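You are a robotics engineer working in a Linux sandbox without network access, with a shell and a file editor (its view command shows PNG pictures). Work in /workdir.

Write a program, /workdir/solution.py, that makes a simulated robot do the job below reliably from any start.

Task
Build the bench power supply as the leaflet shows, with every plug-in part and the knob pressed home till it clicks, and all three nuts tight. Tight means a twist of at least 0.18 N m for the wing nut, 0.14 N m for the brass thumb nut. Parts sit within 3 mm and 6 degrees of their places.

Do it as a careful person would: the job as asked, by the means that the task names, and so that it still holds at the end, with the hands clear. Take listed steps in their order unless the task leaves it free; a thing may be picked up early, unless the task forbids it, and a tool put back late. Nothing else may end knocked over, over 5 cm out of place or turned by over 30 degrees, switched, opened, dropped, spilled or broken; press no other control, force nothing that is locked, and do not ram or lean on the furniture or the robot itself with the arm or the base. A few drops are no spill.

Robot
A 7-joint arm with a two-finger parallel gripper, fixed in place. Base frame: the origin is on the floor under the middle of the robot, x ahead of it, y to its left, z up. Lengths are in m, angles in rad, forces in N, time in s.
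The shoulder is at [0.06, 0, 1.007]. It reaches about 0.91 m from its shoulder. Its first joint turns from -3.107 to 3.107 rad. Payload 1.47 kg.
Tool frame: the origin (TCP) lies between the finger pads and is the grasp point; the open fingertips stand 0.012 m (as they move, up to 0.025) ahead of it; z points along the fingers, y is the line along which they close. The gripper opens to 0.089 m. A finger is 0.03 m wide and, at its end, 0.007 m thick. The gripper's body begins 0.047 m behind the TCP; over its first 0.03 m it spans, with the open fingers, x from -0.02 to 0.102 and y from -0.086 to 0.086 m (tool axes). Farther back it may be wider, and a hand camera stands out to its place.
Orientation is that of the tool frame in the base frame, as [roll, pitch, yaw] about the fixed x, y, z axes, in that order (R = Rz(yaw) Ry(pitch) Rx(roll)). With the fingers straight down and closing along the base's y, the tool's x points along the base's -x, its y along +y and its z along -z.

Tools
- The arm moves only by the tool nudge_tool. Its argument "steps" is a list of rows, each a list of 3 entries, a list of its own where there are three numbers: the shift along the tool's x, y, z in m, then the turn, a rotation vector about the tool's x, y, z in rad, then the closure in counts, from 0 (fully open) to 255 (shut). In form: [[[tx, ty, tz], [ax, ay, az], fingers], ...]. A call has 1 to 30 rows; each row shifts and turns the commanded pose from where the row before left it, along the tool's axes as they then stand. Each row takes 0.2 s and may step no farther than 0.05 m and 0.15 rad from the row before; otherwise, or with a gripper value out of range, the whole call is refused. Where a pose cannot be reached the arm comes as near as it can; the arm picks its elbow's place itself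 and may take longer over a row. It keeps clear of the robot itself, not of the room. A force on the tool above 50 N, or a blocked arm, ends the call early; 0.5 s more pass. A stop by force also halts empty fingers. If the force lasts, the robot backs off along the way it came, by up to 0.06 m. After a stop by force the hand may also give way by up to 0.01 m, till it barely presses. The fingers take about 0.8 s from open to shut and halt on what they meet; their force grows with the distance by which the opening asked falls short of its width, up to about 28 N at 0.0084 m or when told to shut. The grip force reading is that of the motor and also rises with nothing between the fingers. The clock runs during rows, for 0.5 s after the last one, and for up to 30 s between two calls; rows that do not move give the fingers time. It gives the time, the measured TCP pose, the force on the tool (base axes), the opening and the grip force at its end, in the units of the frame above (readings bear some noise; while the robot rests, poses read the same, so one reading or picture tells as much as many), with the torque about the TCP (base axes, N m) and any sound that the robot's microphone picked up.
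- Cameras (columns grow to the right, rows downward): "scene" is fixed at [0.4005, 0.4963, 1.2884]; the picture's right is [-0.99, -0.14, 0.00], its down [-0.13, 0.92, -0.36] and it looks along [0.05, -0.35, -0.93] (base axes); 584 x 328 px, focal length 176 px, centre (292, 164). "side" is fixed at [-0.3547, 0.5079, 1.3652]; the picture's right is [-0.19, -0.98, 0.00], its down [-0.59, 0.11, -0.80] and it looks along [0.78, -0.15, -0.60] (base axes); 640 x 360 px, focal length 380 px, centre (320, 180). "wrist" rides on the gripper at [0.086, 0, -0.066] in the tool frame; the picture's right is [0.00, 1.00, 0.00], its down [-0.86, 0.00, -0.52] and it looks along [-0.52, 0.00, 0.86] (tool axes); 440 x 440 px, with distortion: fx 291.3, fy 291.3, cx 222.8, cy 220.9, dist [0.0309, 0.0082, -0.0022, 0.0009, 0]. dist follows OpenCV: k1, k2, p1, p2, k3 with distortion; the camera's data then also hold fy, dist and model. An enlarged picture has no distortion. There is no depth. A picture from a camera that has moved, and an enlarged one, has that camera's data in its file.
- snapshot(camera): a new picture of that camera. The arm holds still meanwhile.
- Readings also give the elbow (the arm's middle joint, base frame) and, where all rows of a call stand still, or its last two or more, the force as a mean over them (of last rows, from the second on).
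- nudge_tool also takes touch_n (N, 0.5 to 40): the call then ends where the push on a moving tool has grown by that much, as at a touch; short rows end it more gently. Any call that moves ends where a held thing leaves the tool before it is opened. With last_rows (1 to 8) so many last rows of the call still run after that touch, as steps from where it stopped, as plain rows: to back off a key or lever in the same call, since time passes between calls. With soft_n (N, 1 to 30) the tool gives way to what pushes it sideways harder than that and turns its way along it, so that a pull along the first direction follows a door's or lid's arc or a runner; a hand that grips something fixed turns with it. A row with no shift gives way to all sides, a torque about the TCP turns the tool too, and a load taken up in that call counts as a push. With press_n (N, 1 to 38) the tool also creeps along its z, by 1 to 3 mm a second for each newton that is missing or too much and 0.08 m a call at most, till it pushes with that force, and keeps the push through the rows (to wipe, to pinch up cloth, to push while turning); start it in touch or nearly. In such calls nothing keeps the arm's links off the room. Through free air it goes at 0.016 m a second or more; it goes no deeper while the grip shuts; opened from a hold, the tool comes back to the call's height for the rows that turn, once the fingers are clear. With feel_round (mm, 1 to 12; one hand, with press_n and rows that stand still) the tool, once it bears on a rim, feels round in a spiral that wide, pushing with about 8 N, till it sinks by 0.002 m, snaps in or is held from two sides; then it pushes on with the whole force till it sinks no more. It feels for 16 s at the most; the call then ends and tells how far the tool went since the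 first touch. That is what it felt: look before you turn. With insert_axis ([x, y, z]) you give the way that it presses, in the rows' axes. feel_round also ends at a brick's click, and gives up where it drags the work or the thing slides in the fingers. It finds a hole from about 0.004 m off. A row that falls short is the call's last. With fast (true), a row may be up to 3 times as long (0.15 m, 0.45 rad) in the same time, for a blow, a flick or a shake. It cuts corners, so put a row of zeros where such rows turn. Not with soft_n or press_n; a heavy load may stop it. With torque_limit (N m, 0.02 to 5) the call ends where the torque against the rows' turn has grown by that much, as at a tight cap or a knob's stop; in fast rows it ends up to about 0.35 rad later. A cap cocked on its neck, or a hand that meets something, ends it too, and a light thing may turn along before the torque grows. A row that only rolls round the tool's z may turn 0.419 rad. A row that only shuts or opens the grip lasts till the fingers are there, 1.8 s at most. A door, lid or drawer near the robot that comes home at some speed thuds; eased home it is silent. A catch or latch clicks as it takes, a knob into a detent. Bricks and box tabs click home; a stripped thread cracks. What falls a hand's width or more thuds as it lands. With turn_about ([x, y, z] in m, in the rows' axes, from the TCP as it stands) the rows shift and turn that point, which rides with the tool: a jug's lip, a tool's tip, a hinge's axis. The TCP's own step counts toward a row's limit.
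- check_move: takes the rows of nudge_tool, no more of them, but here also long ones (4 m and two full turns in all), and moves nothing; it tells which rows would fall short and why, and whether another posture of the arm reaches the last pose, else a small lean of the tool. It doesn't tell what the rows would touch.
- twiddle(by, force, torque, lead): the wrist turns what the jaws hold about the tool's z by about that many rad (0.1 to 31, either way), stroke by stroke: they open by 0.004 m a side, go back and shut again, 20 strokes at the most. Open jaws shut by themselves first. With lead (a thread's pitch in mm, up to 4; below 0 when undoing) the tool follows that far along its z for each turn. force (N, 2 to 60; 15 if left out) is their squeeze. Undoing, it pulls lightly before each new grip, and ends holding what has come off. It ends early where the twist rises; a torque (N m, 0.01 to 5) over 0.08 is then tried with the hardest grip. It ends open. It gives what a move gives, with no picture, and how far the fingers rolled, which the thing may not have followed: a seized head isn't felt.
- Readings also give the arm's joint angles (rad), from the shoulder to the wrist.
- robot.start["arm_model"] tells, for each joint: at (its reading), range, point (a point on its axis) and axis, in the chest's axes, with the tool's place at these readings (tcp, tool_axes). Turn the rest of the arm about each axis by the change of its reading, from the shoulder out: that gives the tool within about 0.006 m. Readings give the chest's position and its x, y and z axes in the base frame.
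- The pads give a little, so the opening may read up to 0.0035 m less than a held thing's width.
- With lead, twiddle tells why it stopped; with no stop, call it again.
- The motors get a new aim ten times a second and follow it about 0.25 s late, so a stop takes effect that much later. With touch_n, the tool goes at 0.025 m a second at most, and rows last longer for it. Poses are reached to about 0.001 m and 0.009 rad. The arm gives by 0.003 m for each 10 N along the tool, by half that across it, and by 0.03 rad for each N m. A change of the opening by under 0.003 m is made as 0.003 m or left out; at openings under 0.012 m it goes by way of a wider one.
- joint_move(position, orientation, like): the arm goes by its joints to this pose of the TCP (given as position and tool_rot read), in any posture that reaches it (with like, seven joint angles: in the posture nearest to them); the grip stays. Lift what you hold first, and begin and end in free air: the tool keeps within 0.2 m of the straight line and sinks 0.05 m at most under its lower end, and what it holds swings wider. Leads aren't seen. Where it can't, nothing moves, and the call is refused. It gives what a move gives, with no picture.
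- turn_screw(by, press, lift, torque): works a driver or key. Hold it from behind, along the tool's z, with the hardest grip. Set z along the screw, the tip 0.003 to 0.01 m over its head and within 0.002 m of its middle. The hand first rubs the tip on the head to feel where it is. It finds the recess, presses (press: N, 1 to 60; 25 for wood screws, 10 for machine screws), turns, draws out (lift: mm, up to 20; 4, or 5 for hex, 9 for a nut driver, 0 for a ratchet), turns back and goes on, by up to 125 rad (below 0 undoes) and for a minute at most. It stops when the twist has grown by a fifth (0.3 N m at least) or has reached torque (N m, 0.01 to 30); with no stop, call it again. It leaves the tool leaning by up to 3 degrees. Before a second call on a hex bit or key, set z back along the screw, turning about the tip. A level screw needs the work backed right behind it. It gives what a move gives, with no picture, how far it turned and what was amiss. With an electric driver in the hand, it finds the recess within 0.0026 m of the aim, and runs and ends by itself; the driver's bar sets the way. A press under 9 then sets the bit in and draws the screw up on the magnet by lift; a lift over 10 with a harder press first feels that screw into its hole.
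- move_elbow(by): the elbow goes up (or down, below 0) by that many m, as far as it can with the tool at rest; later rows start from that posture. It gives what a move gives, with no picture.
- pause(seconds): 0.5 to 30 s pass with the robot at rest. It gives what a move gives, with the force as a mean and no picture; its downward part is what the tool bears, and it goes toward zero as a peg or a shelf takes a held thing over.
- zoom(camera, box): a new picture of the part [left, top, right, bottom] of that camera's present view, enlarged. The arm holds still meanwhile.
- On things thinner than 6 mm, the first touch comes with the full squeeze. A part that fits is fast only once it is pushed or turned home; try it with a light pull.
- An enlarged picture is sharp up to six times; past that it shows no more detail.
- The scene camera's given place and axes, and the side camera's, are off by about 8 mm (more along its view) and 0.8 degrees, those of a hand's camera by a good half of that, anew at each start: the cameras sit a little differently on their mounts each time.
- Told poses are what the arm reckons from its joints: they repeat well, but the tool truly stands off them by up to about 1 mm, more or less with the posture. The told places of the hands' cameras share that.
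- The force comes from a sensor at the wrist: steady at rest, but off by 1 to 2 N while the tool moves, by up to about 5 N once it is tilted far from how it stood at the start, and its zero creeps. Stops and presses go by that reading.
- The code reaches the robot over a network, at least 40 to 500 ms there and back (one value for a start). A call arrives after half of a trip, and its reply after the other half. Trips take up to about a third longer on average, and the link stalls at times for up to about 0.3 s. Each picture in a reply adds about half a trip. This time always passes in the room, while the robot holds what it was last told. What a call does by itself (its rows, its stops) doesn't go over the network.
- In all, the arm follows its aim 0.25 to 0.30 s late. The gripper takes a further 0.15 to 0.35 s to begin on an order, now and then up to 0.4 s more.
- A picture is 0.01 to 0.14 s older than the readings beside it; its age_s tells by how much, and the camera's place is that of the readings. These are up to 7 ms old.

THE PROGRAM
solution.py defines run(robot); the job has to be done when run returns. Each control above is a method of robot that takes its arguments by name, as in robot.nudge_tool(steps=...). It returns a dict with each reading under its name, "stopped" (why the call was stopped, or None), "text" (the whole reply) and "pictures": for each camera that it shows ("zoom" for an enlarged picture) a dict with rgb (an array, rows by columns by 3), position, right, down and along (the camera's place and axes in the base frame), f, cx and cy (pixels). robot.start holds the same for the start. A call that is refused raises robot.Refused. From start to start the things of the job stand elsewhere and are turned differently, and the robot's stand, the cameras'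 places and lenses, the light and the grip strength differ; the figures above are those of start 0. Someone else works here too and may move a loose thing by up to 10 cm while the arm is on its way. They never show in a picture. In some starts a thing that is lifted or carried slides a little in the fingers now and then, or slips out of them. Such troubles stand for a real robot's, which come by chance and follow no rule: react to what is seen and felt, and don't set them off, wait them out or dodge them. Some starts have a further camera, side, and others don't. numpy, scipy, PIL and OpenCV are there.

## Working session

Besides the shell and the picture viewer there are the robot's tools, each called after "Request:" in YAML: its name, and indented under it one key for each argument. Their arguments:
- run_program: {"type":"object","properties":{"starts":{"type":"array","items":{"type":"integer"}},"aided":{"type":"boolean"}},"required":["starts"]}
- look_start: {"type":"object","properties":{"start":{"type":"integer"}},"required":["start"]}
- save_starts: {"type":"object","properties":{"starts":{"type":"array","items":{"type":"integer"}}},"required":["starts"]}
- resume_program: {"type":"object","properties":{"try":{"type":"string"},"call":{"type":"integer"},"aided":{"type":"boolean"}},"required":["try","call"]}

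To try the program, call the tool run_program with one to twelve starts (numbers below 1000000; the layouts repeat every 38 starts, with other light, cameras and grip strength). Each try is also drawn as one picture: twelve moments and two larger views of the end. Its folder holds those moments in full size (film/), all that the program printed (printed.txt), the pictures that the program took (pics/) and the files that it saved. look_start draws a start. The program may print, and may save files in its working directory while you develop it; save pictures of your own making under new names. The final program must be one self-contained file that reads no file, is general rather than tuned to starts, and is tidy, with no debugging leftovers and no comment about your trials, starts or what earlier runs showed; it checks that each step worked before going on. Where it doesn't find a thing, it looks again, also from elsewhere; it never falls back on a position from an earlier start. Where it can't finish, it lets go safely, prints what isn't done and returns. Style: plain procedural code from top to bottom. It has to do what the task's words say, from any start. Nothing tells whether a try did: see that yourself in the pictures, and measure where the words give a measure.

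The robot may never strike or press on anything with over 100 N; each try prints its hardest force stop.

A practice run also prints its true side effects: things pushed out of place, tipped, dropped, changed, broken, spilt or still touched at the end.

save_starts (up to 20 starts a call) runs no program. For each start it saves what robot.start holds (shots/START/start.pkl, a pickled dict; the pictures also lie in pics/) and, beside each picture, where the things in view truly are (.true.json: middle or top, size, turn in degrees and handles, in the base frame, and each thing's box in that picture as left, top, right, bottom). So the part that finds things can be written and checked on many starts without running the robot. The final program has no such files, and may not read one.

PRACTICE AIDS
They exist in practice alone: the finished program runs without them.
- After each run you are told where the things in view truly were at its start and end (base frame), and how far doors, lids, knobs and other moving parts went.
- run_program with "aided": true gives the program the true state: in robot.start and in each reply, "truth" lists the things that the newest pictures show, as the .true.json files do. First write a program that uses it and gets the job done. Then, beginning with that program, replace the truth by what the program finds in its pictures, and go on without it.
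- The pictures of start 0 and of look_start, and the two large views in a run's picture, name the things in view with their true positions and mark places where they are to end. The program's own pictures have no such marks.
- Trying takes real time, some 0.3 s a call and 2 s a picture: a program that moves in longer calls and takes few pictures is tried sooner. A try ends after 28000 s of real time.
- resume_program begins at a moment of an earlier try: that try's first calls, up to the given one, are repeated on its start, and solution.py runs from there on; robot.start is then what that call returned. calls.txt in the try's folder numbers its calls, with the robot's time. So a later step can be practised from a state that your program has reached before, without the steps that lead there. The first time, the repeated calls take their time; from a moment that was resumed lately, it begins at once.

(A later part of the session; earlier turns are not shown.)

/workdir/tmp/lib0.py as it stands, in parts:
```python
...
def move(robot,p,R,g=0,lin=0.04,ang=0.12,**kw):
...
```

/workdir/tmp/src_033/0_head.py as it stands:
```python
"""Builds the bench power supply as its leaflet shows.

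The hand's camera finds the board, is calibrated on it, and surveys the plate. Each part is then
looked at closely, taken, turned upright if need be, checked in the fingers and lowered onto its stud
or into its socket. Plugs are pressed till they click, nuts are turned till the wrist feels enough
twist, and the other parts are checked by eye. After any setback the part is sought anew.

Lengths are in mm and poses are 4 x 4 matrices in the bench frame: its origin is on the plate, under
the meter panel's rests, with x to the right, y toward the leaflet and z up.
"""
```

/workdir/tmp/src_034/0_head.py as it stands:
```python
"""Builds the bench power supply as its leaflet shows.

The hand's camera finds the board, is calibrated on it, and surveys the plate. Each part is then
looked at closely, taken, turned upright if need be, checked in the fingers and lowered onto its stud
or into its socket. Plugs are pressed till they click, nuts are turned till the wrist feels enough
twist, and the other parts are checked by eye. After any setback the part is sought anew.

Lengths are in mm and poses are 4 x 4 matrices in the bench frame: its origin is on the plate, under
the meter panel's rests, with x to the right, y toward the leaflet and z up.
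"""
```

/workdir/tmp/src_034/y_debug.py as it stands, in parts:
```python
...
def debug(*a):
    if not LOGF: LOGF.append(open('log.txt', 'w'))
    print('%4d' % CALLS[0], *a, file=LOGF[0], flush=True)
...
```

```bash
cd /workdir && sed -n 1880,2340p solution.py
```

```text
    tool, pose = move['tool'], part['pose']
    low_wing = part['name'] == 'wing nut' and abs(pose[2, 2]) < 0.7
    top = (apply(pose, part['shape']['corners']) @ normal).max()
    depth = top - (apply(tool, finger_points(width, move['gaps'][0])) @ normal).min()
    job['gap'] = move['gaps'][0]
    travel(job, shifted(tool, normal * (depth + 12)))
    short, touched = creep(job, tool, normal, (depth + 4, 3, -6 if low_wing else 0), 3.0)
    if short > 3:
        raise Setback(f'a finger met something {short:.0f} mm short of the grasp')
    if touched and not low_wing:
        travel(job, shifted(job['aim'], normal))
    gap = set_gap(job, width - part['shape']['squeeze'])
    if not max(width - 4.5, width / 2) < gap < width + 2.5:
        part['misfits'] += [width] * (gap > 1)
        raise Setback(f'the fingers closed to {gap:.0f} mm instead of {width:.0f} mm')
    job.update(held=part, move=move, likeness=part['shape'], slid=False, in_hand=inverse(tool_pose(job)) @ pose)
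    job['in_hand'][1, 3] = (inverse(tool) @ pose)[1, 3]
    view = check_hold(job, 0.22)
    if view:
        job['likeness'] = as_seen(part['shape'], tool_pose(job) @ job['in_hand'], view)


def draw_out(job, way):
    """Draws the held part away; one that sticks in its holder is eased out with a steady pull."""
    goal = shifted(job['aim'], way * 14)
    if creep(job, goal, -way, (0,), 20.0)[0] > 5:
        nudge(job, still(job, 8), press_n=16, soft_n=3, insert_axis=(job['aim'][:3, :3].T @ way).tolist())
        job['slid'] = True
        if (goal - tool_pose(job))[:3, 3] @ way > 5:
            raise Setback(f'the {job["held"]["name"]} does not come away')


def take(job, move):
    """Grips the part and lifts it clear. If that fails it is left where it is, to be sought anew."""
    part = move['part']
    middle = middle_of(part)
    try:
        grip(job, move)
        draw_out(job, move['normal'])
    except Setback:
        part['failed'].append(move['tool'][:3, :3])
        lose(part, middle)
        job['held'] = None
        set_gap(job, max(move['gaps'][0], job['reply']['finger_gap'] * 1000 + 3))
        raise


def end_of(job, move):
    """The tool's pose that brings the held part, as it now sits, to the goal of the move, and
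    how far above that pose the hand has to stop."""
    end, maps = move['pose'] @ inverse(job['in_hand']), height_maps(job)
    for drop in move['drop'] + np.arange(5.0):
        if np.isfinite(crowding(maps, raised(end, drop + 0.7), move['width'], SLACKS[1])):
            if posture(job, end, 0.0) is not None:
                return end, drop
    raise Setback(f'the {move["part"]["name"]} has slid too far in the fingers')


def release(job, gap):
    """Opens the fingers and lifts them clear of the part."""
    part = job['held']
    part['pose'], job['held'] = tool_pose(job) @ job['in_hand'], None
    set_gap(job, gap)
    top = apply(part['pose'], part['shape']['corners'])[:, 2].max()
    rise = top + 8 - apply(tool_pose(job), finger_points(gap, gap))[:, 2].min()
    travel(job, raised(job['aim'], max(rise, 8)), stride=8.0)


def lay_down(job, move, end):
    """Lowers the held part till it stands on the plate, and lets go of it."""
    part = move['part']
    short, _ = creep(job, end, UP, (5, -6 if job['slid'] else -3))
    if short > (8 if job['slid'] else 4):
        job['felt'].append(rod(60, (0, 45), 'any', at=apply(end @ job['in_hand'], part['shape']['middle'])[:2]))
        raise Setback(f'the {part["name"]} met something {short:.0f} mm above the plate')
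    release(job, move['gaps'][1])
    note_pose(job, part, part['pose'])


def set_down(job, move):
    """Stands or lays the held part on the plate."""
    go(job, raised(move['end'], 18), height_maps(job))
    check_hold(job)
    lay_down(job, move, raised(*end_of(job, move)))


def put_aside(job):
    """Lays the held part on a free spot the way it was taken up, to take it anew."""
    part, move, maps = job['held'], job['move'], height_maps(job)
    goals = holder_goals(part, maps) if in_holder(part['pose']) else []
    goals += resting_goals(job, part, maps, [part['pose'][:3, :3]], 'shift', 0.3)
    ends = np.array([raised(goal['pose'], goal['drop']) for goal in goals]).reshape(-1, 4, 4) @ inverse(job['in_hand'])
    risks = (np.minimum(crowding(maps, ends, move['width'], SLACKS[0]), 1) + [goal['risk'] for goal in goals]
             - 0.01 * np.sum(ends[:, :3, :3] * tool_pose(job)[:3, :3], (1, 2)))
    for i in np.argsort(risks):
        if strain(job, ends[i], {}) < 0.2:
            aside = dict(move, **goals[i], end=ends[i], gaps=[move['width'] + 2 * SLACKS[0]] * 2)
            if aside['purpose'] == 'hold':
                return put_in_holder(job, aside)
            go(job, raised(ends[i], 30), maps)
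            return lay_down(job, aside, ends[i])
    raise Setback('there is no free spot to put it on')


# ---------------------------------------------------------------- fitting the parts

# For each nut: the width gripped, the opening that clears it, the twist that it needs and the
# twist that it is given (N m), and the angle of the steps that draw it up.
NUTS = {'wing nut': (3.0, 42.0, 0.18, 0.29, 0.1), 'thumb nut': (19.8, 25.5, 0.14, 0.21, 0.3)}


def follow_plate(job, shape, pose):
    """How a fixed shape is seen to lie from here, against where it is thought to be. The plate
    creeps under pushes, so the bench frame takes up half of what is seen."""
    view, middle, screens = look(job), tool_pose(job)[:3, 3], solids_of(others(job))
    if job['held']:
        screens += moved(job['held']['shape']['solids'], tool_pose(job) @ job['in_hand'])

    def belief(other):
        error = other @ inverse(pose)
        return np.r_[(apply(error, middle) - middle) * 0.5, rotation_vector(error) * (1000, 1000, 100)]

    shifts = lattice(*[np.arange(-12, 13) * 0.5] * 2, [0])
    scores = scan_edges(shape, [pose], shifts, view, screens)[0]
    starts = (pose, shifted(pose, shifts[scores.argmax()]))
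    fits = [fit_edges(shape, start, [view], (1.5, 1.0, 0.8, 0.7), screens, belief) for start in starts]
    confirmed, length, found = max(((*edge_support(shape, fit, [view], screens), fit) for fit in fits),
                                   key=lambda rated: rated[0])
    error = found @ inverse(pose)
    if confirmed < max(40, 0.45 * length):
        return frame()
    half = frame(middle, turn(UP, np.degrees(rotation_vector(error)[2]) / 2)) @ frame(-middle)
    half = shifted(half, (apply(error, middle) - middle) * (0.5, 0.5, 0))
    move_frame(job, half)
    return inverse(half) @ error


def press(job, force, rows=6, **options):
    """Pushes down and eases off again. Under load the arm skids outward; it is aimed against that."""
    inward = unit((shoulder(job) - tool_pose(job)[:3, 3]) * [1, 1, 0])
    way = (job['aim'][:3, :3].T @ unit(0.2 * inward * (force > 12) - UP)).tolist()
    nudge(job, still(job, rows), press_n=force, insert_axis=way, **options)
    nudge(job, still(job, 5), press_n=2, insert_axis=way)


def lower_in(job, move, entry, slack):
    """Lowers the held part to within slack of the goal of the move; it meets its stud, socket or
    holder at entry above that goal. Where it stands on the rim it is felt in, or aimed anew."""
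    part, holding = move['part'], move['purpose'] == 'hold'
    first = entry - (0 if holding else part['shape']['corners'][:, 2].min())
    for attempt in range(3):
        go(job, raised(move['pose'] @ inverse(job['in_hand']), first + 12), height_maps(job))
        check_hold(job)
        end, drop = end_of(job, move)
        end = follow_plate(job, *((job['holders'], frame()) if holding else (job['sockets'], job['board']))) @ end
        travel(job, raised(end, first + 8))
        short, _ = creep(job, end, UP, (first + 4, max(entry + 2, drop + 3), drop or -2.5))
        depth = max(slack, drop + min(slack, 2.5))
        if depth < short < entry + 0.5:
            short, _ = creep(job, end, UP, (drop or -2.5,), 8.0)
        if depth < short < entry + 3.5:
            press(job, 9, feel_round=2.0 + attempt)
        *aside, short = (tool_pose(job) - end)[:3, 3]
        if short <= depth and np.linalg.norm(aside) < 5:
            return
        creep(job, raised(job['aim'], max(first + 4 - short, 3)), -UP, (0,), 12.0)
        if job['slid'] and attempt:
            break
    raise Setback(f'the {part["name"]} does not go into its place')


def put_in_holder(job, move):
    lower_in(job, move, 6.0, 1.8)
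    release(job, move['gaps'][1])
    move['part']['pose'][2, 3] = move['pose'][2, 3]


def mount(job, move):
    """Brings the held part onto its stud or into its socket; a plug is pressed home at once."""
    part, clicks = move['part'], job['clicks']
    if part['fixing'] == 'screw':
        lower_in(job, dict(move, pose=raised(move['pose'], -2.5)), 2.5, 1.7)
        if (move['pose'] - tool_pose(job) @ job['in_hand'])[2, 3] > 5.5 and not job['slid']:
            raise Setback(f'the {part["name"]} slid down its stud and caught no thread')
    else:
        lower_in(job, move, part['entry'], part['shape']['slack'] if part['fixing'] == 'plug' else 2.5)
    for options in (dict(soft_n=3), dict(feel_round=2.0)):
        if part['fixing'] == 'plug' and move['drop'] == 0 and job['clicks'] == clicks:
            press(job, 23, **options)
    release(job, move['gaps'][1])
    part.update(placed=True, done=part['fixing'] == 'plug' and job['clicks'] > clicks)
    part['pose'] = seated_pose(job, part, part['pose'], part['fixing'] == 'screw')


def seated_pose(job, part, pose, keep_height=False):
    """The part's pose on its seat that is nearest to this pose."""
    seat = job['board'] @ part['seat']
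    if keep_height:
        seat[2, 3] = pose[2, 3]
    if part['shape']['spins'] and part['shape']['symmetry']:
        return seat @ frame(axes=turn(UP, np.degrees(np.arctan2(pose[1, 0], pose[0, 0]))))
    return max(spun(part['shape'], seat), key=lambda like: like[:3, 0] @ pose[:3, 0])


def stand_over(job, part, height, gap, yaws):
    """Brings the fingers, pointing down and this far apart, over the part's axis, turned to it by
    one of the yaws; gives the tool's pose with their tips at the height on the part."""
    maps, job['gap'] = height_maps(job, part), gap
    tools = np.array([part['pose'] @ frame(UP * (height + tip_depth(gap)), turn(UP, yaw) @ DOWN) for yaw in yaws])
    risks = np.minimum(crowding(maps, tools, gap, 1.0), 1) - 0.02 * tools[:, :3, 0] @ tool_pose(job)[:3, 0]
    for tool in tools[np.argsort(risks)]:
        if posture(job, tool) is not None:
            go(job, raised(tool, part['shape']['corners'][:, 2].max() - height + 10), height_maps(job))
            return follow_plate(job, job['sockets'], job['board']) @ tool
    raise Setback(f'the {part["name"]} is out of reach')


def push_home(job, part):
    """Presses a plug that stands in its socket with the shut fingertips, till it clicks."""
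    clicks = job['clicks']
    tool = stand_over(job, part, part['shape']['corners'][:, 2].max(), 0.0, (0, 90, 180, 270))
    if not creep(job, tool, UP, (6, -3))[1]:
        raise Setback(f'the {part["name"]} is not felt in its socket')
    for force in (26, 36):
        if job['clicks'] == clicks:
            press(job, force)
    high = (tool_pose(job) - tool)[2, 3]
    travel(job, raised(tool, 15), stride=8.0)
    if job['clicks'] == clicks and not -1.2 < high < 0.7:
        part.update(pose=raised(part['pose'], high), placed=False)
        raise Setback(f'the {part["name"]} did not click; it stands {high:.1f} mm high')


def roll(job, angle, lift=0.0, **options):
    count = int(abs(angle) / 0.4) + 1
    row = [[0, 0, -lift / count / 1000], [0, 0, angle / count], counts(job['gap'])]
    return nudge(job, [row] * count, **options)


def grip_nut(job, part):
    """Shuts the fingers on the nut; gives the twist that was read with nothing in them."""
    width, idle = NUTS[part['name']][0], job['reply']['wrist_torque'][2]
    gap = set_gap(job, 0.0)
    if not max(width - 4.5, 1) < gap < width + 3:
        raise Setback(f'the fingers closed to {gap:.0f} mm on the {part["name"]}')
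    return idle


def tighten(job, part):
    """Turns a nut by small steps at first and wherever it resists, and by long strokes while it runs
    freely. The fingers follow the wings down; a thumb nut is taken just above the panel."""
    width, clear, needed, wanted, step = NUTS[part['name']]
    winged, rise = part['shape']['symmetry'] > 0, (part['pose'] - job['board'] @ part['seat'])[2, 3]
    tool = stand_over(job, part, 10 if winged else 3.5 - rise, clear, range(0, 360, 180 if winged else 30))
    tool = raised(tool, tip_depth(width) - tip_depth(clear))
    if creep(job, tool, UP, (4, 0), 3.0)[0] > 3:
        raise Setback(f'a finger met something at the {part["name"]}')
    idle, twists, turned = [grip_nut(job, part)], [0.0, 0.11], 0.0
    in_hand = inverse(tool_pose(job)) @ part['pose']
    while sorted(twists)[-2] < wanted and turned < 75 and len(twists) < 60:
        room = 2.3 - job['reply']['joint angles'][6]
        if room < 0.4:
            set_gap(job, clear)
            mend_aim(job)
            roll(job, -np.pi if winged else -4.6, 0.0 if winged else (tool - job['aim'])[2, 3])
            idle.append(grip_nut(job, part))
        elif max(twists[-4:]) > 0.05:
            roll(job, step)
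            twists.append(job['reply']['wrist_torque'][2] - np.mean(idle))
        else:
            turned += room
            if roll(job, room, press_n=2, torque_limit=0.11):
                twists.append(0.11)
        part['pose'] = seated_pose(job, part, tool_pose(job) @ in_hand, True)
    set_gap(job, clear)
    travel(job, raised(tool_pose(job), 25), stride=8.0)
    reached = sorted(twists)[-2]
    if reached < needed + 0.04:
        raise Setback(f'the {part["name"]} took a twist of only {reached:.2f} N m')
    part['pose'] = seated_pose(job, part, part['pose'])


def seen_on_seat(job, part, views):
    """What merit() makes of the part on its stud or in its socket, if the views show it there."""
    shape, screens = part['shape'], moved(SOCKETS, job['board']) + solids_of(others(job, part))
    if not views:
        return None
    seats = spun(shape, job['board'] @ part['seat'])[:12 if shape['spins'] and shape['symmetry'] else 1]
    seats = seats if part['pose'] is None else [seated_pose(job, part, part['pose'])]
    shifts = lattice(*[np.arange(-3, 4) * 0.4] * 2, np.arange(-1.5, part['entry'], 0.4))
    scores = sum(scan_edges(shape, seats, shifts, view, near(screens, seats[0][:3, 3], 60)) for view in views)
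    i, j = np.unravel_index((scores * (1 - np.abs(shifts) @ (0.03, 0.03, 0.01))).argmax(), scores.shape)
    start = shifted(seats[i], shifts[j])

    def guided(pose):
        return np.r_[(pose - start)[:3, 3] * (2, 2, 0.5), level(pose) / 30]

    pose = fit_edges(shape, start, views, (1.2, 0.8, 0.6), screens, guided)
    expect_others(job, part, views)
    found = merit(shape, pose, views, screens)
    return found if found['edges'] > (0.5 if found['colour'] > -0.3 else 0.63) else None


def confirm(job, part):
    """Checks by eye that the part lies on its seat, from more sides if there is doubt."""
    seat = job['board'] @ part['seat']
    middle, radius = apply(seat, part['shape']['middle']), part['shape']['radius']
    views = []
    for bearing in (None, 90, -90):
        if bearing is None:
            travel(job, raised(job['aim'], 25))
        else:
            go_to_see(job, middle, 150 + radius, bearing, 35, height_maps(job))
        views.append(look(job, middle, radius + 12))
        found = seen_on_seat(job, part, views)
        if found and abs(found['pose'][2, 3] - seat[2, 3]) < 2:
            return
    if not found:
        raise Setback(f'the {part["name"]} is not seen on its seat')
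    part.update(pose=found['pose'], placed=part['fixing'] == 'screw')
    raise Setback(f'the {part["name"]} stands {part["pose"][2, 3] - seat[2, 3]:.0f} mm above its seat')


# ---------------------------------------------------------------- the job

PATIENCE = 12


def review(job, views):
    """Finds the loose parts in the views anew, as any of them may have been moved."""
    for part in job['parts']:
        shown = [] if part['pose'] is None or part['placed'] else seeing(views, middle_of(part))
        if len(shown) > 1:
            expect_others(job, part, shown)
            found = rate(job, part, part['pose'], shown, False)
            if not convincing(job, part, found, 0.55):
                found = find_part(job, part, views, middle_of(part)[:2] - 120, middle_of(part)[:2] + 120)
                if convincing(job, part, found, 0.55):
                    note_pose(job, part, found['pose'])
    job['felt'] = []


def search(job, part):
    """Looks for a part round the place where it was last, then all over the desk from more sides."""
    last, seat = part['last'], part['seat'][:3, 3]
    bearings = np.roll([(-90, 90), (0, 180), (-135, 45), (-45, 135)], -part['searches'], 0)
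    part.update(searches=part['searches'] + 1, sought=True)
    nearby = [np.clip(last * (1, 1, 0), (-330, 40, 0), (520, 170, 0))]
    for number, (zones, sides) in enumerate(zip([nearby, ZONES, FAR_ZONES, FAR_ZONES], bearings)):
        views = [view for middle in zones for view in survey_views(job, middle, sides)]
        on_seat = np.linalg.norm((last - seat)[:2]) < 30 and seen_on_seat(job, part, seeing(views, seat))
        finds = [find_part(job, part, views, *bounds) for bounds in ((last[:2] - 50, last[:2] + 50), DESK)]
        finds = [found for found in finds if convincing(job, part, found, 0.58 - 0.045 * number)]
        found = max(finds, key=lambda found: found['total'], default=None)
        if on_seat and (not found or on_seat['total'] > 0.8 * found['total']):
            part.update(pose=on_seat['pose'], placed=True)
        elif found:
            note_pose(job, part, found['pose'])
        if part['pose'] is not None:
            return review(job, views)
    raise Setback(f'the {part["name"]} is nowhere to be seen')


def rise_clear(job):
    """Lifts the hand straight up, gently at first, till nothing is near it."""
    job['aim'] = tool_pose(job)
    rise = np.clip(15 - headroom(height_maps(job)[9.0], job['aim'], hand_points(job)), 15, 90)
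    if creep(job, raised(job['aim'], rise), -UP, (0,), 12.0)[1]:
        raise Setback('the hand is held back')


def let_go(job):
    """After a setback: puts down what is held and gets the open hand clear."""
    part = job['held']
    if part:
        try:
            rise_clear(job)
            put_aside(job)
        except Setback as setback:
            if job['held']:
                job['held'] = None
                lose(part, apply(tool_pose(job) @ job['in_hand'], part['shape']['middle']))
    gap = job['reply']['finger_gap'] * 1000
    if job['gap'] < max(gap - 1, 1):
        set_gap(job, gap + 6)
    rise_clear(job)


def next_step(job, part):
    """Does the next thing that the part needs. Any part that is lost is sought first."""
    lost = [p for p in job['parts'] if p['pose'] is None and (p is part or not p['sought'])]
    if lost:
        search(job, lost[0])
    elif not part['placed']:
        move = approach(job, part)
        if move['purpose'] == 'drag':
            return drag(job, move)
        take(job, move)
        move['part']['shifts'] += move['purpose'] == 'shift'
        move['part']['failed'].append(move['end'][:3, :3])
        {'mount': mount, 'hold': put_in_holder}.get(move['purpose'], set_down)(job, move)
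        move['part']['failed'].pop()
    else:
        try:
            for step in {'plug': [push_home], 'screw': [tighten, confirm], 'slide': [confirm]}[part['fixing']]:
                step(job, part)
        except Setback:
            if part['placed']:
                lose(part, middle_of(part))
            raise
        part['done'] = True


def fit(job, part):
    """Takes a part through all its steps, and starts anew from what is seen after each setback."""
    setbacks, upset, job['floor'] = 0, False, floor_of(job)
    for _ in range(45):
        try:
            if upset:
                let_go(job)
            next_step(job, part)
            upset = False
        except (Setback, job['robot'].Refused, ValueError) as setback:
            print(f'{part["name"]}: {setback}')
            setbacks, upset = setbacks + 1, True
        if part['done']:
            return
        if setbacks == PATIENCE:
            break
    raise Setback(f'the {part["name"]} could not be fitted')


def finish(job):
    """Lets go, lifts the hand well clear and tells what is not done."""
    try:
        let_go(job)
        travel(job, raised(job['aim'], 60))
    except (Setback, job['robot'].Refused) as setback:
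        print(f'While drawing back: {setback}')
    missing = [part['name'] for part in job['parts'] if not part['done']]
    print('Not done: ' + ', '.join(missing) if missing else 'The power supply is built.')


def run(robot):
    job = new_job(robot)
    try:
        find_bench(job)
        calibrate(job)
        survey(job)
        for part in job['parts']:
            fit(job, part)
    except Exception as trouble:
        print(f'Stopped: {trouble}')
    finish(job)
```

```bash
cd /workdir && grep -n -A4 "except Setback as setback" src/*.py; cat final.py; python -m pyflakes solution.py 2>&1 | head
```

```text
src/j_job.py:60:        except Setback as setback:
src/j_job.py-61-            debug('SETBACK in let_go', setback)
src/j_job.py-62-            if job['held']:
src/j_job.py-63-                job['held'] = None
src/j_job.py-64-                lose(part, apply(tool_pose(job) @ job['in_hand'], part['shape']['middle']))
--
src/z_dev.py:39:                except Setback as setback:
src/z_dev.py-40-                    print(f'Skipped: {setback}')
src/z_dev.py-41-                    skipped += 1
src/z_dev.py-42-                    let_go(job)
src/z_dev.py:43:    except Setback as setback:
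src/z_dev.py-44-        print(f'Stopped: {setback}')
src/z_dev.py-45-    except Exception:
src/z_dev.py-46-        debug('CRASH', traceback.format_exc()); print('CRASH')
src/z_dev.py-47-    finish(job)
# makes the tidy single file from the sources
import glob,re,ast,sys
src=open('src/0_head.py').read()+''.join(open(f).read() for f in sorted(glob.glob('src/[a-x]_*.py')))+open('src/z_main.py').read()
out=[l for l in src.split('\n') if not re.match(r'\s*(for f in finds: )?debug(_\w+)?\(',l)]
text='\n'.join(out)
assert 'debug' not in text, [l for l in out if 'debug' in l]
tree=ast.parse(text)
open(sys.argv[1] if len(sys.argv)>1 else 'solution.py','w').write(text)
names=[n.id for n in ast.walk(tree) if isinstance(n,ast.Name) and isinstance(n.ctx,ast.Load)]
for n in tree.body:
    tops=[n.name] if isinstance(n,(ast.FunctionDef,ast.ClassDef)) else [t.id for x in n.targets for t in ast.walk(x) if isinstance(t,ast.Name)] if isinstance(n,ast.Assign) else []
    for t in tops:
        if t not in names and t!='run': print('unused global',t)
    if isinstance(n,ast.FunctionDef):
        used={x.id for x in ast.walk(n) if isinstance(x,ast.Name) and isinstance(x.ctx,ast.Load)}
        made={x.id for x in ast.walk(n) if isinstance(x,ast.Name) and isinstance(x.ctx,ast.Store)}|{a.arg for x in ast.walk(n) if isinstance(x,ast.arguments) for a in x.args}
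        if made-used-{'_'}: print('unused in',n.name,made-used-{'_'})
import builtins,symtable
def walk(t):
    for s in t.get_symbols():
        if s.is_global() and s.is_referenced() and s.get_name() not in G and not hasattr(builtins,s.get_name()): print('undefined',s.get_name(),'in',t.get_name())
    for c in t.get_children(): walk(c)
top=symtable.symtable(text,'x','exec'); G={s.get_name() for s in top.get_symbols() if s.is_assigned() or s.is_imported() or s.is_namespace()}; walk(top)
print(len(out),'lines; longest',max(map(len,out)),'; over 120:',sum(len(l)>120 for l in out))
python3.13: No module named pyflakes
```

```bash
cd /workdir/tmp && cat lg.sh; ./lg.sh 034_start43 505 575 'zzzz' 200 | head -70
```

```text
#!/bin/bash
# lg.sh RUN FROM TO [exclude-regex] [width]
awk -v a=$2 -v b=$3 '$1>=a && $1<=b' /workdir/runs/$1/log.txt | grep -v -E "${4:-creep|review}" | sed -E 's/\[ +/[/g; s/ +\]/]/g; s/ +/ /g; s/tcp in part/@/; s/\. /. /g' | cut -c1-${5:-150}
 505 creep 0 [-0.07 -0.03 -0.02] [0.11 0.07 0.15] [-0.2, -1.1, 0.0] None
 510 held regulator card c0.00 e0.82 [113.28 206.37 68.66] up [-0. -0. 1.] [-0.06 -0.08 -0.06] [0.05 -0. 0.01] 
 511 local [0.62 -0.04 -0.54] [0.01 -0. -0.12] 911 1045
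 513 creep 18.0 [-0.1 0.65 -0.23] [-0.01 0.07 -0.01] [-0.3, -1.0, -0.1] None
 514 creep 10 [-0.25 0.51 0.47] [-0.01 0.07 -0.01] [-0.8, -1.4, 1.0] None
 515 creep -2.5 [-0.18 0.44 12.97] [-0.01 0.07 -0.01] [-0.2, -0.9, 0.6] stopped in row 3: the for
 516 press 9 {'feel_round': 2.0} [113.34 206.94 29.68] aim [0.11 -0.93 0.] [-4.8, -4.3, 8.7] [0.05, 0.17, 0.14] 0.0112 ['the tool went since the first touch: [0.0005, 0.0002, -0.000']
 517 ease [113.63 207.12 29.71] aim [0.11 -0.65 0.] [0.1, -0.8, 0.4] [0.16, 0.01, -0.03] 0.0112 []
 517 in 0 10.37 drop 0.0 [-0.11 0.65]
 518 creep 0 [1.03 1.07 -1.14] [0.14 -0.05 0.24] [-0.1, -1.1, -0.3] None
 523 SLID regulator card c0.00 e0.81 [112.78 207.16 65.83] up [0. 0.06 1.] [0.25 -0.09 3.85] [0. 3.05 0.05] 
 524 local [-0.01 0.27 -0.51] [0.01 -0. -0.01] 935 1048
 526 creep 18.0 [-0.35 0.06 -0.09] [0.24 -0.16 -0.04] [0.1, -1.0, -0.2] None
 527 creep 10 [-0.07 0.48 0.41] [0.24 -0.16 -0.04] [0.2, -1.0, 0.4] None
 528 creep -2.5 [0.07 0.2 11.91] [0.35 -0.16 -0.15] [-0.1, -1.0, 0.5] stopped in row 3: the for
 529 press 9 {'feel_round': 3.0} [113.56 205.86 23.71] aim [0. 0. 0.] [1.4, -0.3, 0.4] [0.15, 0.07, -0.11] 0.0109 ['the tool went since the first touch: [-0.0007, -0.0002, -0.0', 'heard: snap', 'stopp
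 530 ease [113.56 205.86 23.71] aim [0. 0. 0.] [0.4, -1.0, 2.5] [0.16, 0.05, -0.11] 0.0109 []
 530 in 1 4.21 drop 0.0 [0.07 0.06]
 531 creep 0 [-0.13 0.14 -0.89] [-0.15 -0.06 0.13] [0.1, -1.0, 0.1] None
 531 SETBACK regulator card the regulator card does not go into its place 
 531 CHECKPOINT setback clock 806 cpu 88 real 1824 mem 290
 532 creep 0 [0.29 -0.14 0.2] [0. 0. 0.] [0.0, -1.1, -0.1] None
 535 held regulator card c0.00 e0.77 [345.5 129.8 48.44] up [0. 0. 1.] [0.71 0.04 0.66] [-0.05 0. 0.04] 
 536 local [-0.08 0.42 0.07] [0. 0. 0.16] 367 380
 538 creep 10.0 [0.26 -0.55 -0.62] [0.07 -0.06 0.11] [0.1, -1.2, -0.2] None
 539 creep 8.0 [0.33 -0.62 -0.62] [0.07 -0.06 0.11] [0.1, -1.1, 0.1] None
 540 creep -2.5 [0.32 -0.48 5.48] [0.07 0.06 0.1] [-0.2, -1.1, 0.8] stopped in row 6: the for
 541 creep -2.5 [0.47 0.09 5.18] [-0.5 -0.06 -0.01] [-2.0, -1.4, 7.9] None
 542 press 9 {'feel_round': 2.0} [344.82 130.48 10.08] aim [-0.11 -0.44 0.] [-1.1, -0.3, 7.5] [0.02, 0.24, -0.09] 0.0112 ['the tool went since the first touch: [0.0001, 0.0002, -0.000']
 543 ease [345.3 129.8 10.4] aim [-0.32 0.76 0.] [1.2, 0.4, 2.6] [0.2, -0.02, -0.05] 0.0112 []
 543 in 0 2.38 drop 0.0 [0.32 -0.76]
 544 creep 0 [0.68 -0.97 -1.12] [0.13 -0.1 -0.12] [0.0, -1.2, 0.1] None
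 548 held regulator card c0.00 e0.76 [344.47 129.43 49.27] up [0. 0. 1.] [-0.12 -0.06 -0.11] [-0. -0. 0.05] 
 549 local [-0.03 0.09 -0.33] [0. 0. 0.1] 371 387
 551 creep 10.0 [-0.31 -0.76 -0.6] [-0.16 0.34 0.01] [0.2, -1.2, 0.1] None
 552 creep 8.0 [-0.38 -0.83 0.2] [-0.05 0.29 0.02] [0.5, -0.6, 0.4] None
 553 creep -2.5 [0.19 0.3 5.2] [-0.45 -0.07 -0.08] [0.7, -1.1, 0.9] stopped in row 5: the for
 554 creep -2.5 [0.61 0.3 5.2] [-0.45 0.11 -0.2] [0.1, -1.2, 0.9] stopped in row 5: the for
 555 press 9 {'feel_round': 3.0} [344.97 131.81 10.35] aim [-0. -1.13 -0.] [0.3, -2.2, 3.9] [0.19, -0.09, -0.05] 0.0112 ['the tool went since the first touch: [0.0026, 0.0029, -0.000']
 556 ease [344.22 131.61 10.62] aim [0.85 -1.27 0.04] [1.6, -2.6, 2.6] [0.16, -0.17, -0.01] 0.0112 []
 556 in 1 2.5 drop 0.0 [-0.72 4.19]
 557 creep 0 [-2.89 1.48 -1.04] [-0.12 -0. 0.28] [-0.1, -1.2, 0.3] None
 557 SETBACK in let_go the regulator card does not go into its place
 559 creep 0 [0.22 -0.07 0.8] [0.11 -0.06 0.01] [-0.1, -1.4, 0.5] None
 569 search regulator card c0.50 e0.77 LEAN [374.3 131.75 9.5] up [-0.98 0.01 -0.18] 
 569 search regulator card c0.50 e0.77 LEAN [374.3 131.75 9.5] up [-0.98 0.01 -0.18] 
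 569 review orange relay c0.66 e0.85 [431.02 141.72 -0.91] up [1. -0. 0.] [16.02 1.26 -5.65] [3.37 -26.67 -4.2] 
 569 move regulator card shift 0.34 10l 0 w 60 drop 0.0 [67. 67.] @ [-18.09 0. 5.] to [212.8 130.83 6.]
 573 close regulator card c0.69 e0.80 LEAN [373.68 131.62 10.11] up [-0.99 0.03 -0.15] [-0.63 -0.13 0.33] [1.11 -1.64 0.02] 
 573 move regulator card shift 0.31 8l 0 w 60 drop 0.0 [67. 67.] @ [-18.09 -0. 5.] to [212.8 130.83 6.]
 575 creep 12.500000000000014 [-0.15 0.11 0.06] [0.14 0.1 -0.12] [-0.3, -0.6, 0.4] None
```

```bash
cd /workdir && grep -n "529 press" runs/034_start43/log.txt | cut -c1-600; python - <<'E'
import re
p='src/i_mount.py'; s=open(p).read()
a="""    part, holding = move['part'], move['purpose'] == 'hold'
"""
b="""    part, holding, clicks = move['part'], move['purpose'] == 'hold', job['clicks']
"""
assert s.count(a)==1; s=s.replace(a,b)
a="""        if short <= depth and np.linalg.norm(aside) < 5:
"""
b="""        if (short <= depth or job['clicks'] > clicks) and np.linalg.norm(aside) < 5:
"""
assert s.count(a)==1; s=s.replace(a,b)
open(p,'w').write(s)
p='src/j_job.py'; s=open(p).read()
a="""        except Setback as setback:
            debug('SETBACK in let_go', setback)
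"""
b="""        except Setback as setback:
            print(f'While putting the {part["name"]} down: {setback}')
"""
assert s.count(a)==1; s=s.replace(a,b)
open(p,'w').write(s)
E
grep -h "heard" runs/03[34]_start*/log.txt | grep -o "heard: [a-z ,]*" | sort | uniq -c; grep -h "press 9" runs/03[0-4]_start*/log.txt | grep -c heard; grep -H "press 9" runs/03[0-4]_start*/log.txt | grep heard | cut -c1-130 | head -20;  python final.py; cp -r src tmp/src_035
```

```text
    264 heard: snap
35
runs/030_start21/log.txt: 570    press 9 {'feel_round': 2.0} [114.1  206.09  21.38] aim [0. 0. 0.] [-0.4, -0.8, 0.8] [-0.03, -0.12
runs/030_start23/log.txt: 636    press 9 {'feel_round': 2.0} [113.43 205.5   20.33] aim [0. 0. 0.] [0.7, -0.2, -1.3] [0.03, 0.01, 
runs/030_start24/log.txt: 684    press 9 {'feel_round': 2.0} [113.54 206.29  20.54] aim [0. 0. 0.] [-1.4, -0.8, 1.6] [0.09, -0.24,
runs/030_start26/log.txt: 488    press 9 {'feel_round': 2.0} [114.2  206.65  20.27] aim [0. 0. 0.] [0.2, 0.1, -1.1] [-0.05, -0.14,
runs/030_start27/log.txt: 513    press 9 {'feel_round': 2.0} [114.05 205.51  21.15] aim [0. 0. 0.] [0.6, 0.2, -1.0] [0.01, 0.0, -0
runs/030_start28/log.txt: 557    press 9 {'feel_round': 2.0} [114.73 204.83  20.21] aim [0. 0. 0.] [0.0, 0.5, -0.4] [0.01, 0.01, -
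runs/030_start30/log.txt: 523    press 9 {'feel_round': 2.0} [114.32 206.55  20.77] aim [0. 0. 0.] [-0.5, -0.3, 0.2] [0.07, -0.09,
runs/031_start32/log.txt: 622    press 9 {'feel_round': 2.0} [113.89 205.88  20.66] aim [0. 0. 0.] [0.7, 0.7, 0.4] [-0.06, 0.12, -
runs/031_start33/log.txt: 516    press 9 {'feel_round': 2.0} [113.9  205.19  20.67] aim [0. 0. 0.] [0.2, -0.2, -0.5] [0.03, -0.11,
runs/031_start34/log.txt: 627    press 9 {'feel_round': 2.0} [114.3  206.55  20.28] aim [0. 0. 0.] [-0.2, 0.6, 0.4] [0.04, -0.1, -
runs/031_start36/log.txt: 537    press 9 {'feel_round': 2.0} [113.7  205.99  20.85] aim [0. 0. 0.] [0.7, -0.3, -0.2] [-0.06, -0.03
runs/031_start37/log.txt: 545    press 9 {'feel_round': 2.0} [112.99 206.43  20.95] aim [0. 0. 0.] [1.7, 0.8, -0.1] [-0.06, 0.1, -
runs/031_start46/log.txt: 519    press 9 {'feel_round': 2.0} [114.14 205.93  21.13] aim [0. 0. 0.] [-0.1, -0.7, 0.0] [0.11, -0.04,
runs/031_start47/log.txt: 548    press 9 {'feel_round': 2.0} [113.81 204.91  20.25] aim [0. 0. 0.] [0.5, -0.2, -0.6] [0.11, -0.04,
runs/031_start48/log.txt: 519    press 9 {'feel_round': 2.0} [114.12 205.51  20.9 ] aim [0. 0. 0.] [-0.5, 0.4, -0.2] [-0.03, -0.16
runs/031_start69/log.txt: 552    press 9 {'feel_round': 2.0} [114.29 206.11  20.24] aim [0. 0. 0.] [1.2, 0.3, -1.3] [0.07, -0.01, 
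runs/033_start60/log.txt: 540    press 9 {'feel_round': 2.0} [112.58 206.26  20.14] aim [0. 0. 0.] [-0.3, 1.4, 0.3] [-0.02, 0.0, -
runs/033_start62/log.txt: 707    press 9 {'feel_round': 2.0} [114.05 205.94  20.63] aim [0. 0. 0.] [0.3, 0.5, -0.6] [0.05, -0.09, 
runs/033_start63/log.txt: 520    press 9 {'feel_round': 2.0} [113.85 206.29  20.93] aim [0. 0. 0.] [-0.6, 0.1, 0.5] [-0.01, -0.1, 
runs/033_start64/log.txt: 492    press 9 {'feel_round': 2.0} [114.54 205.87  20.77] aim [0. 0. 0.] [0.5, -0.9, 0.8] [0.05, 0.0, 0.
2335 lines; longest 119 ; over 120: 0
```

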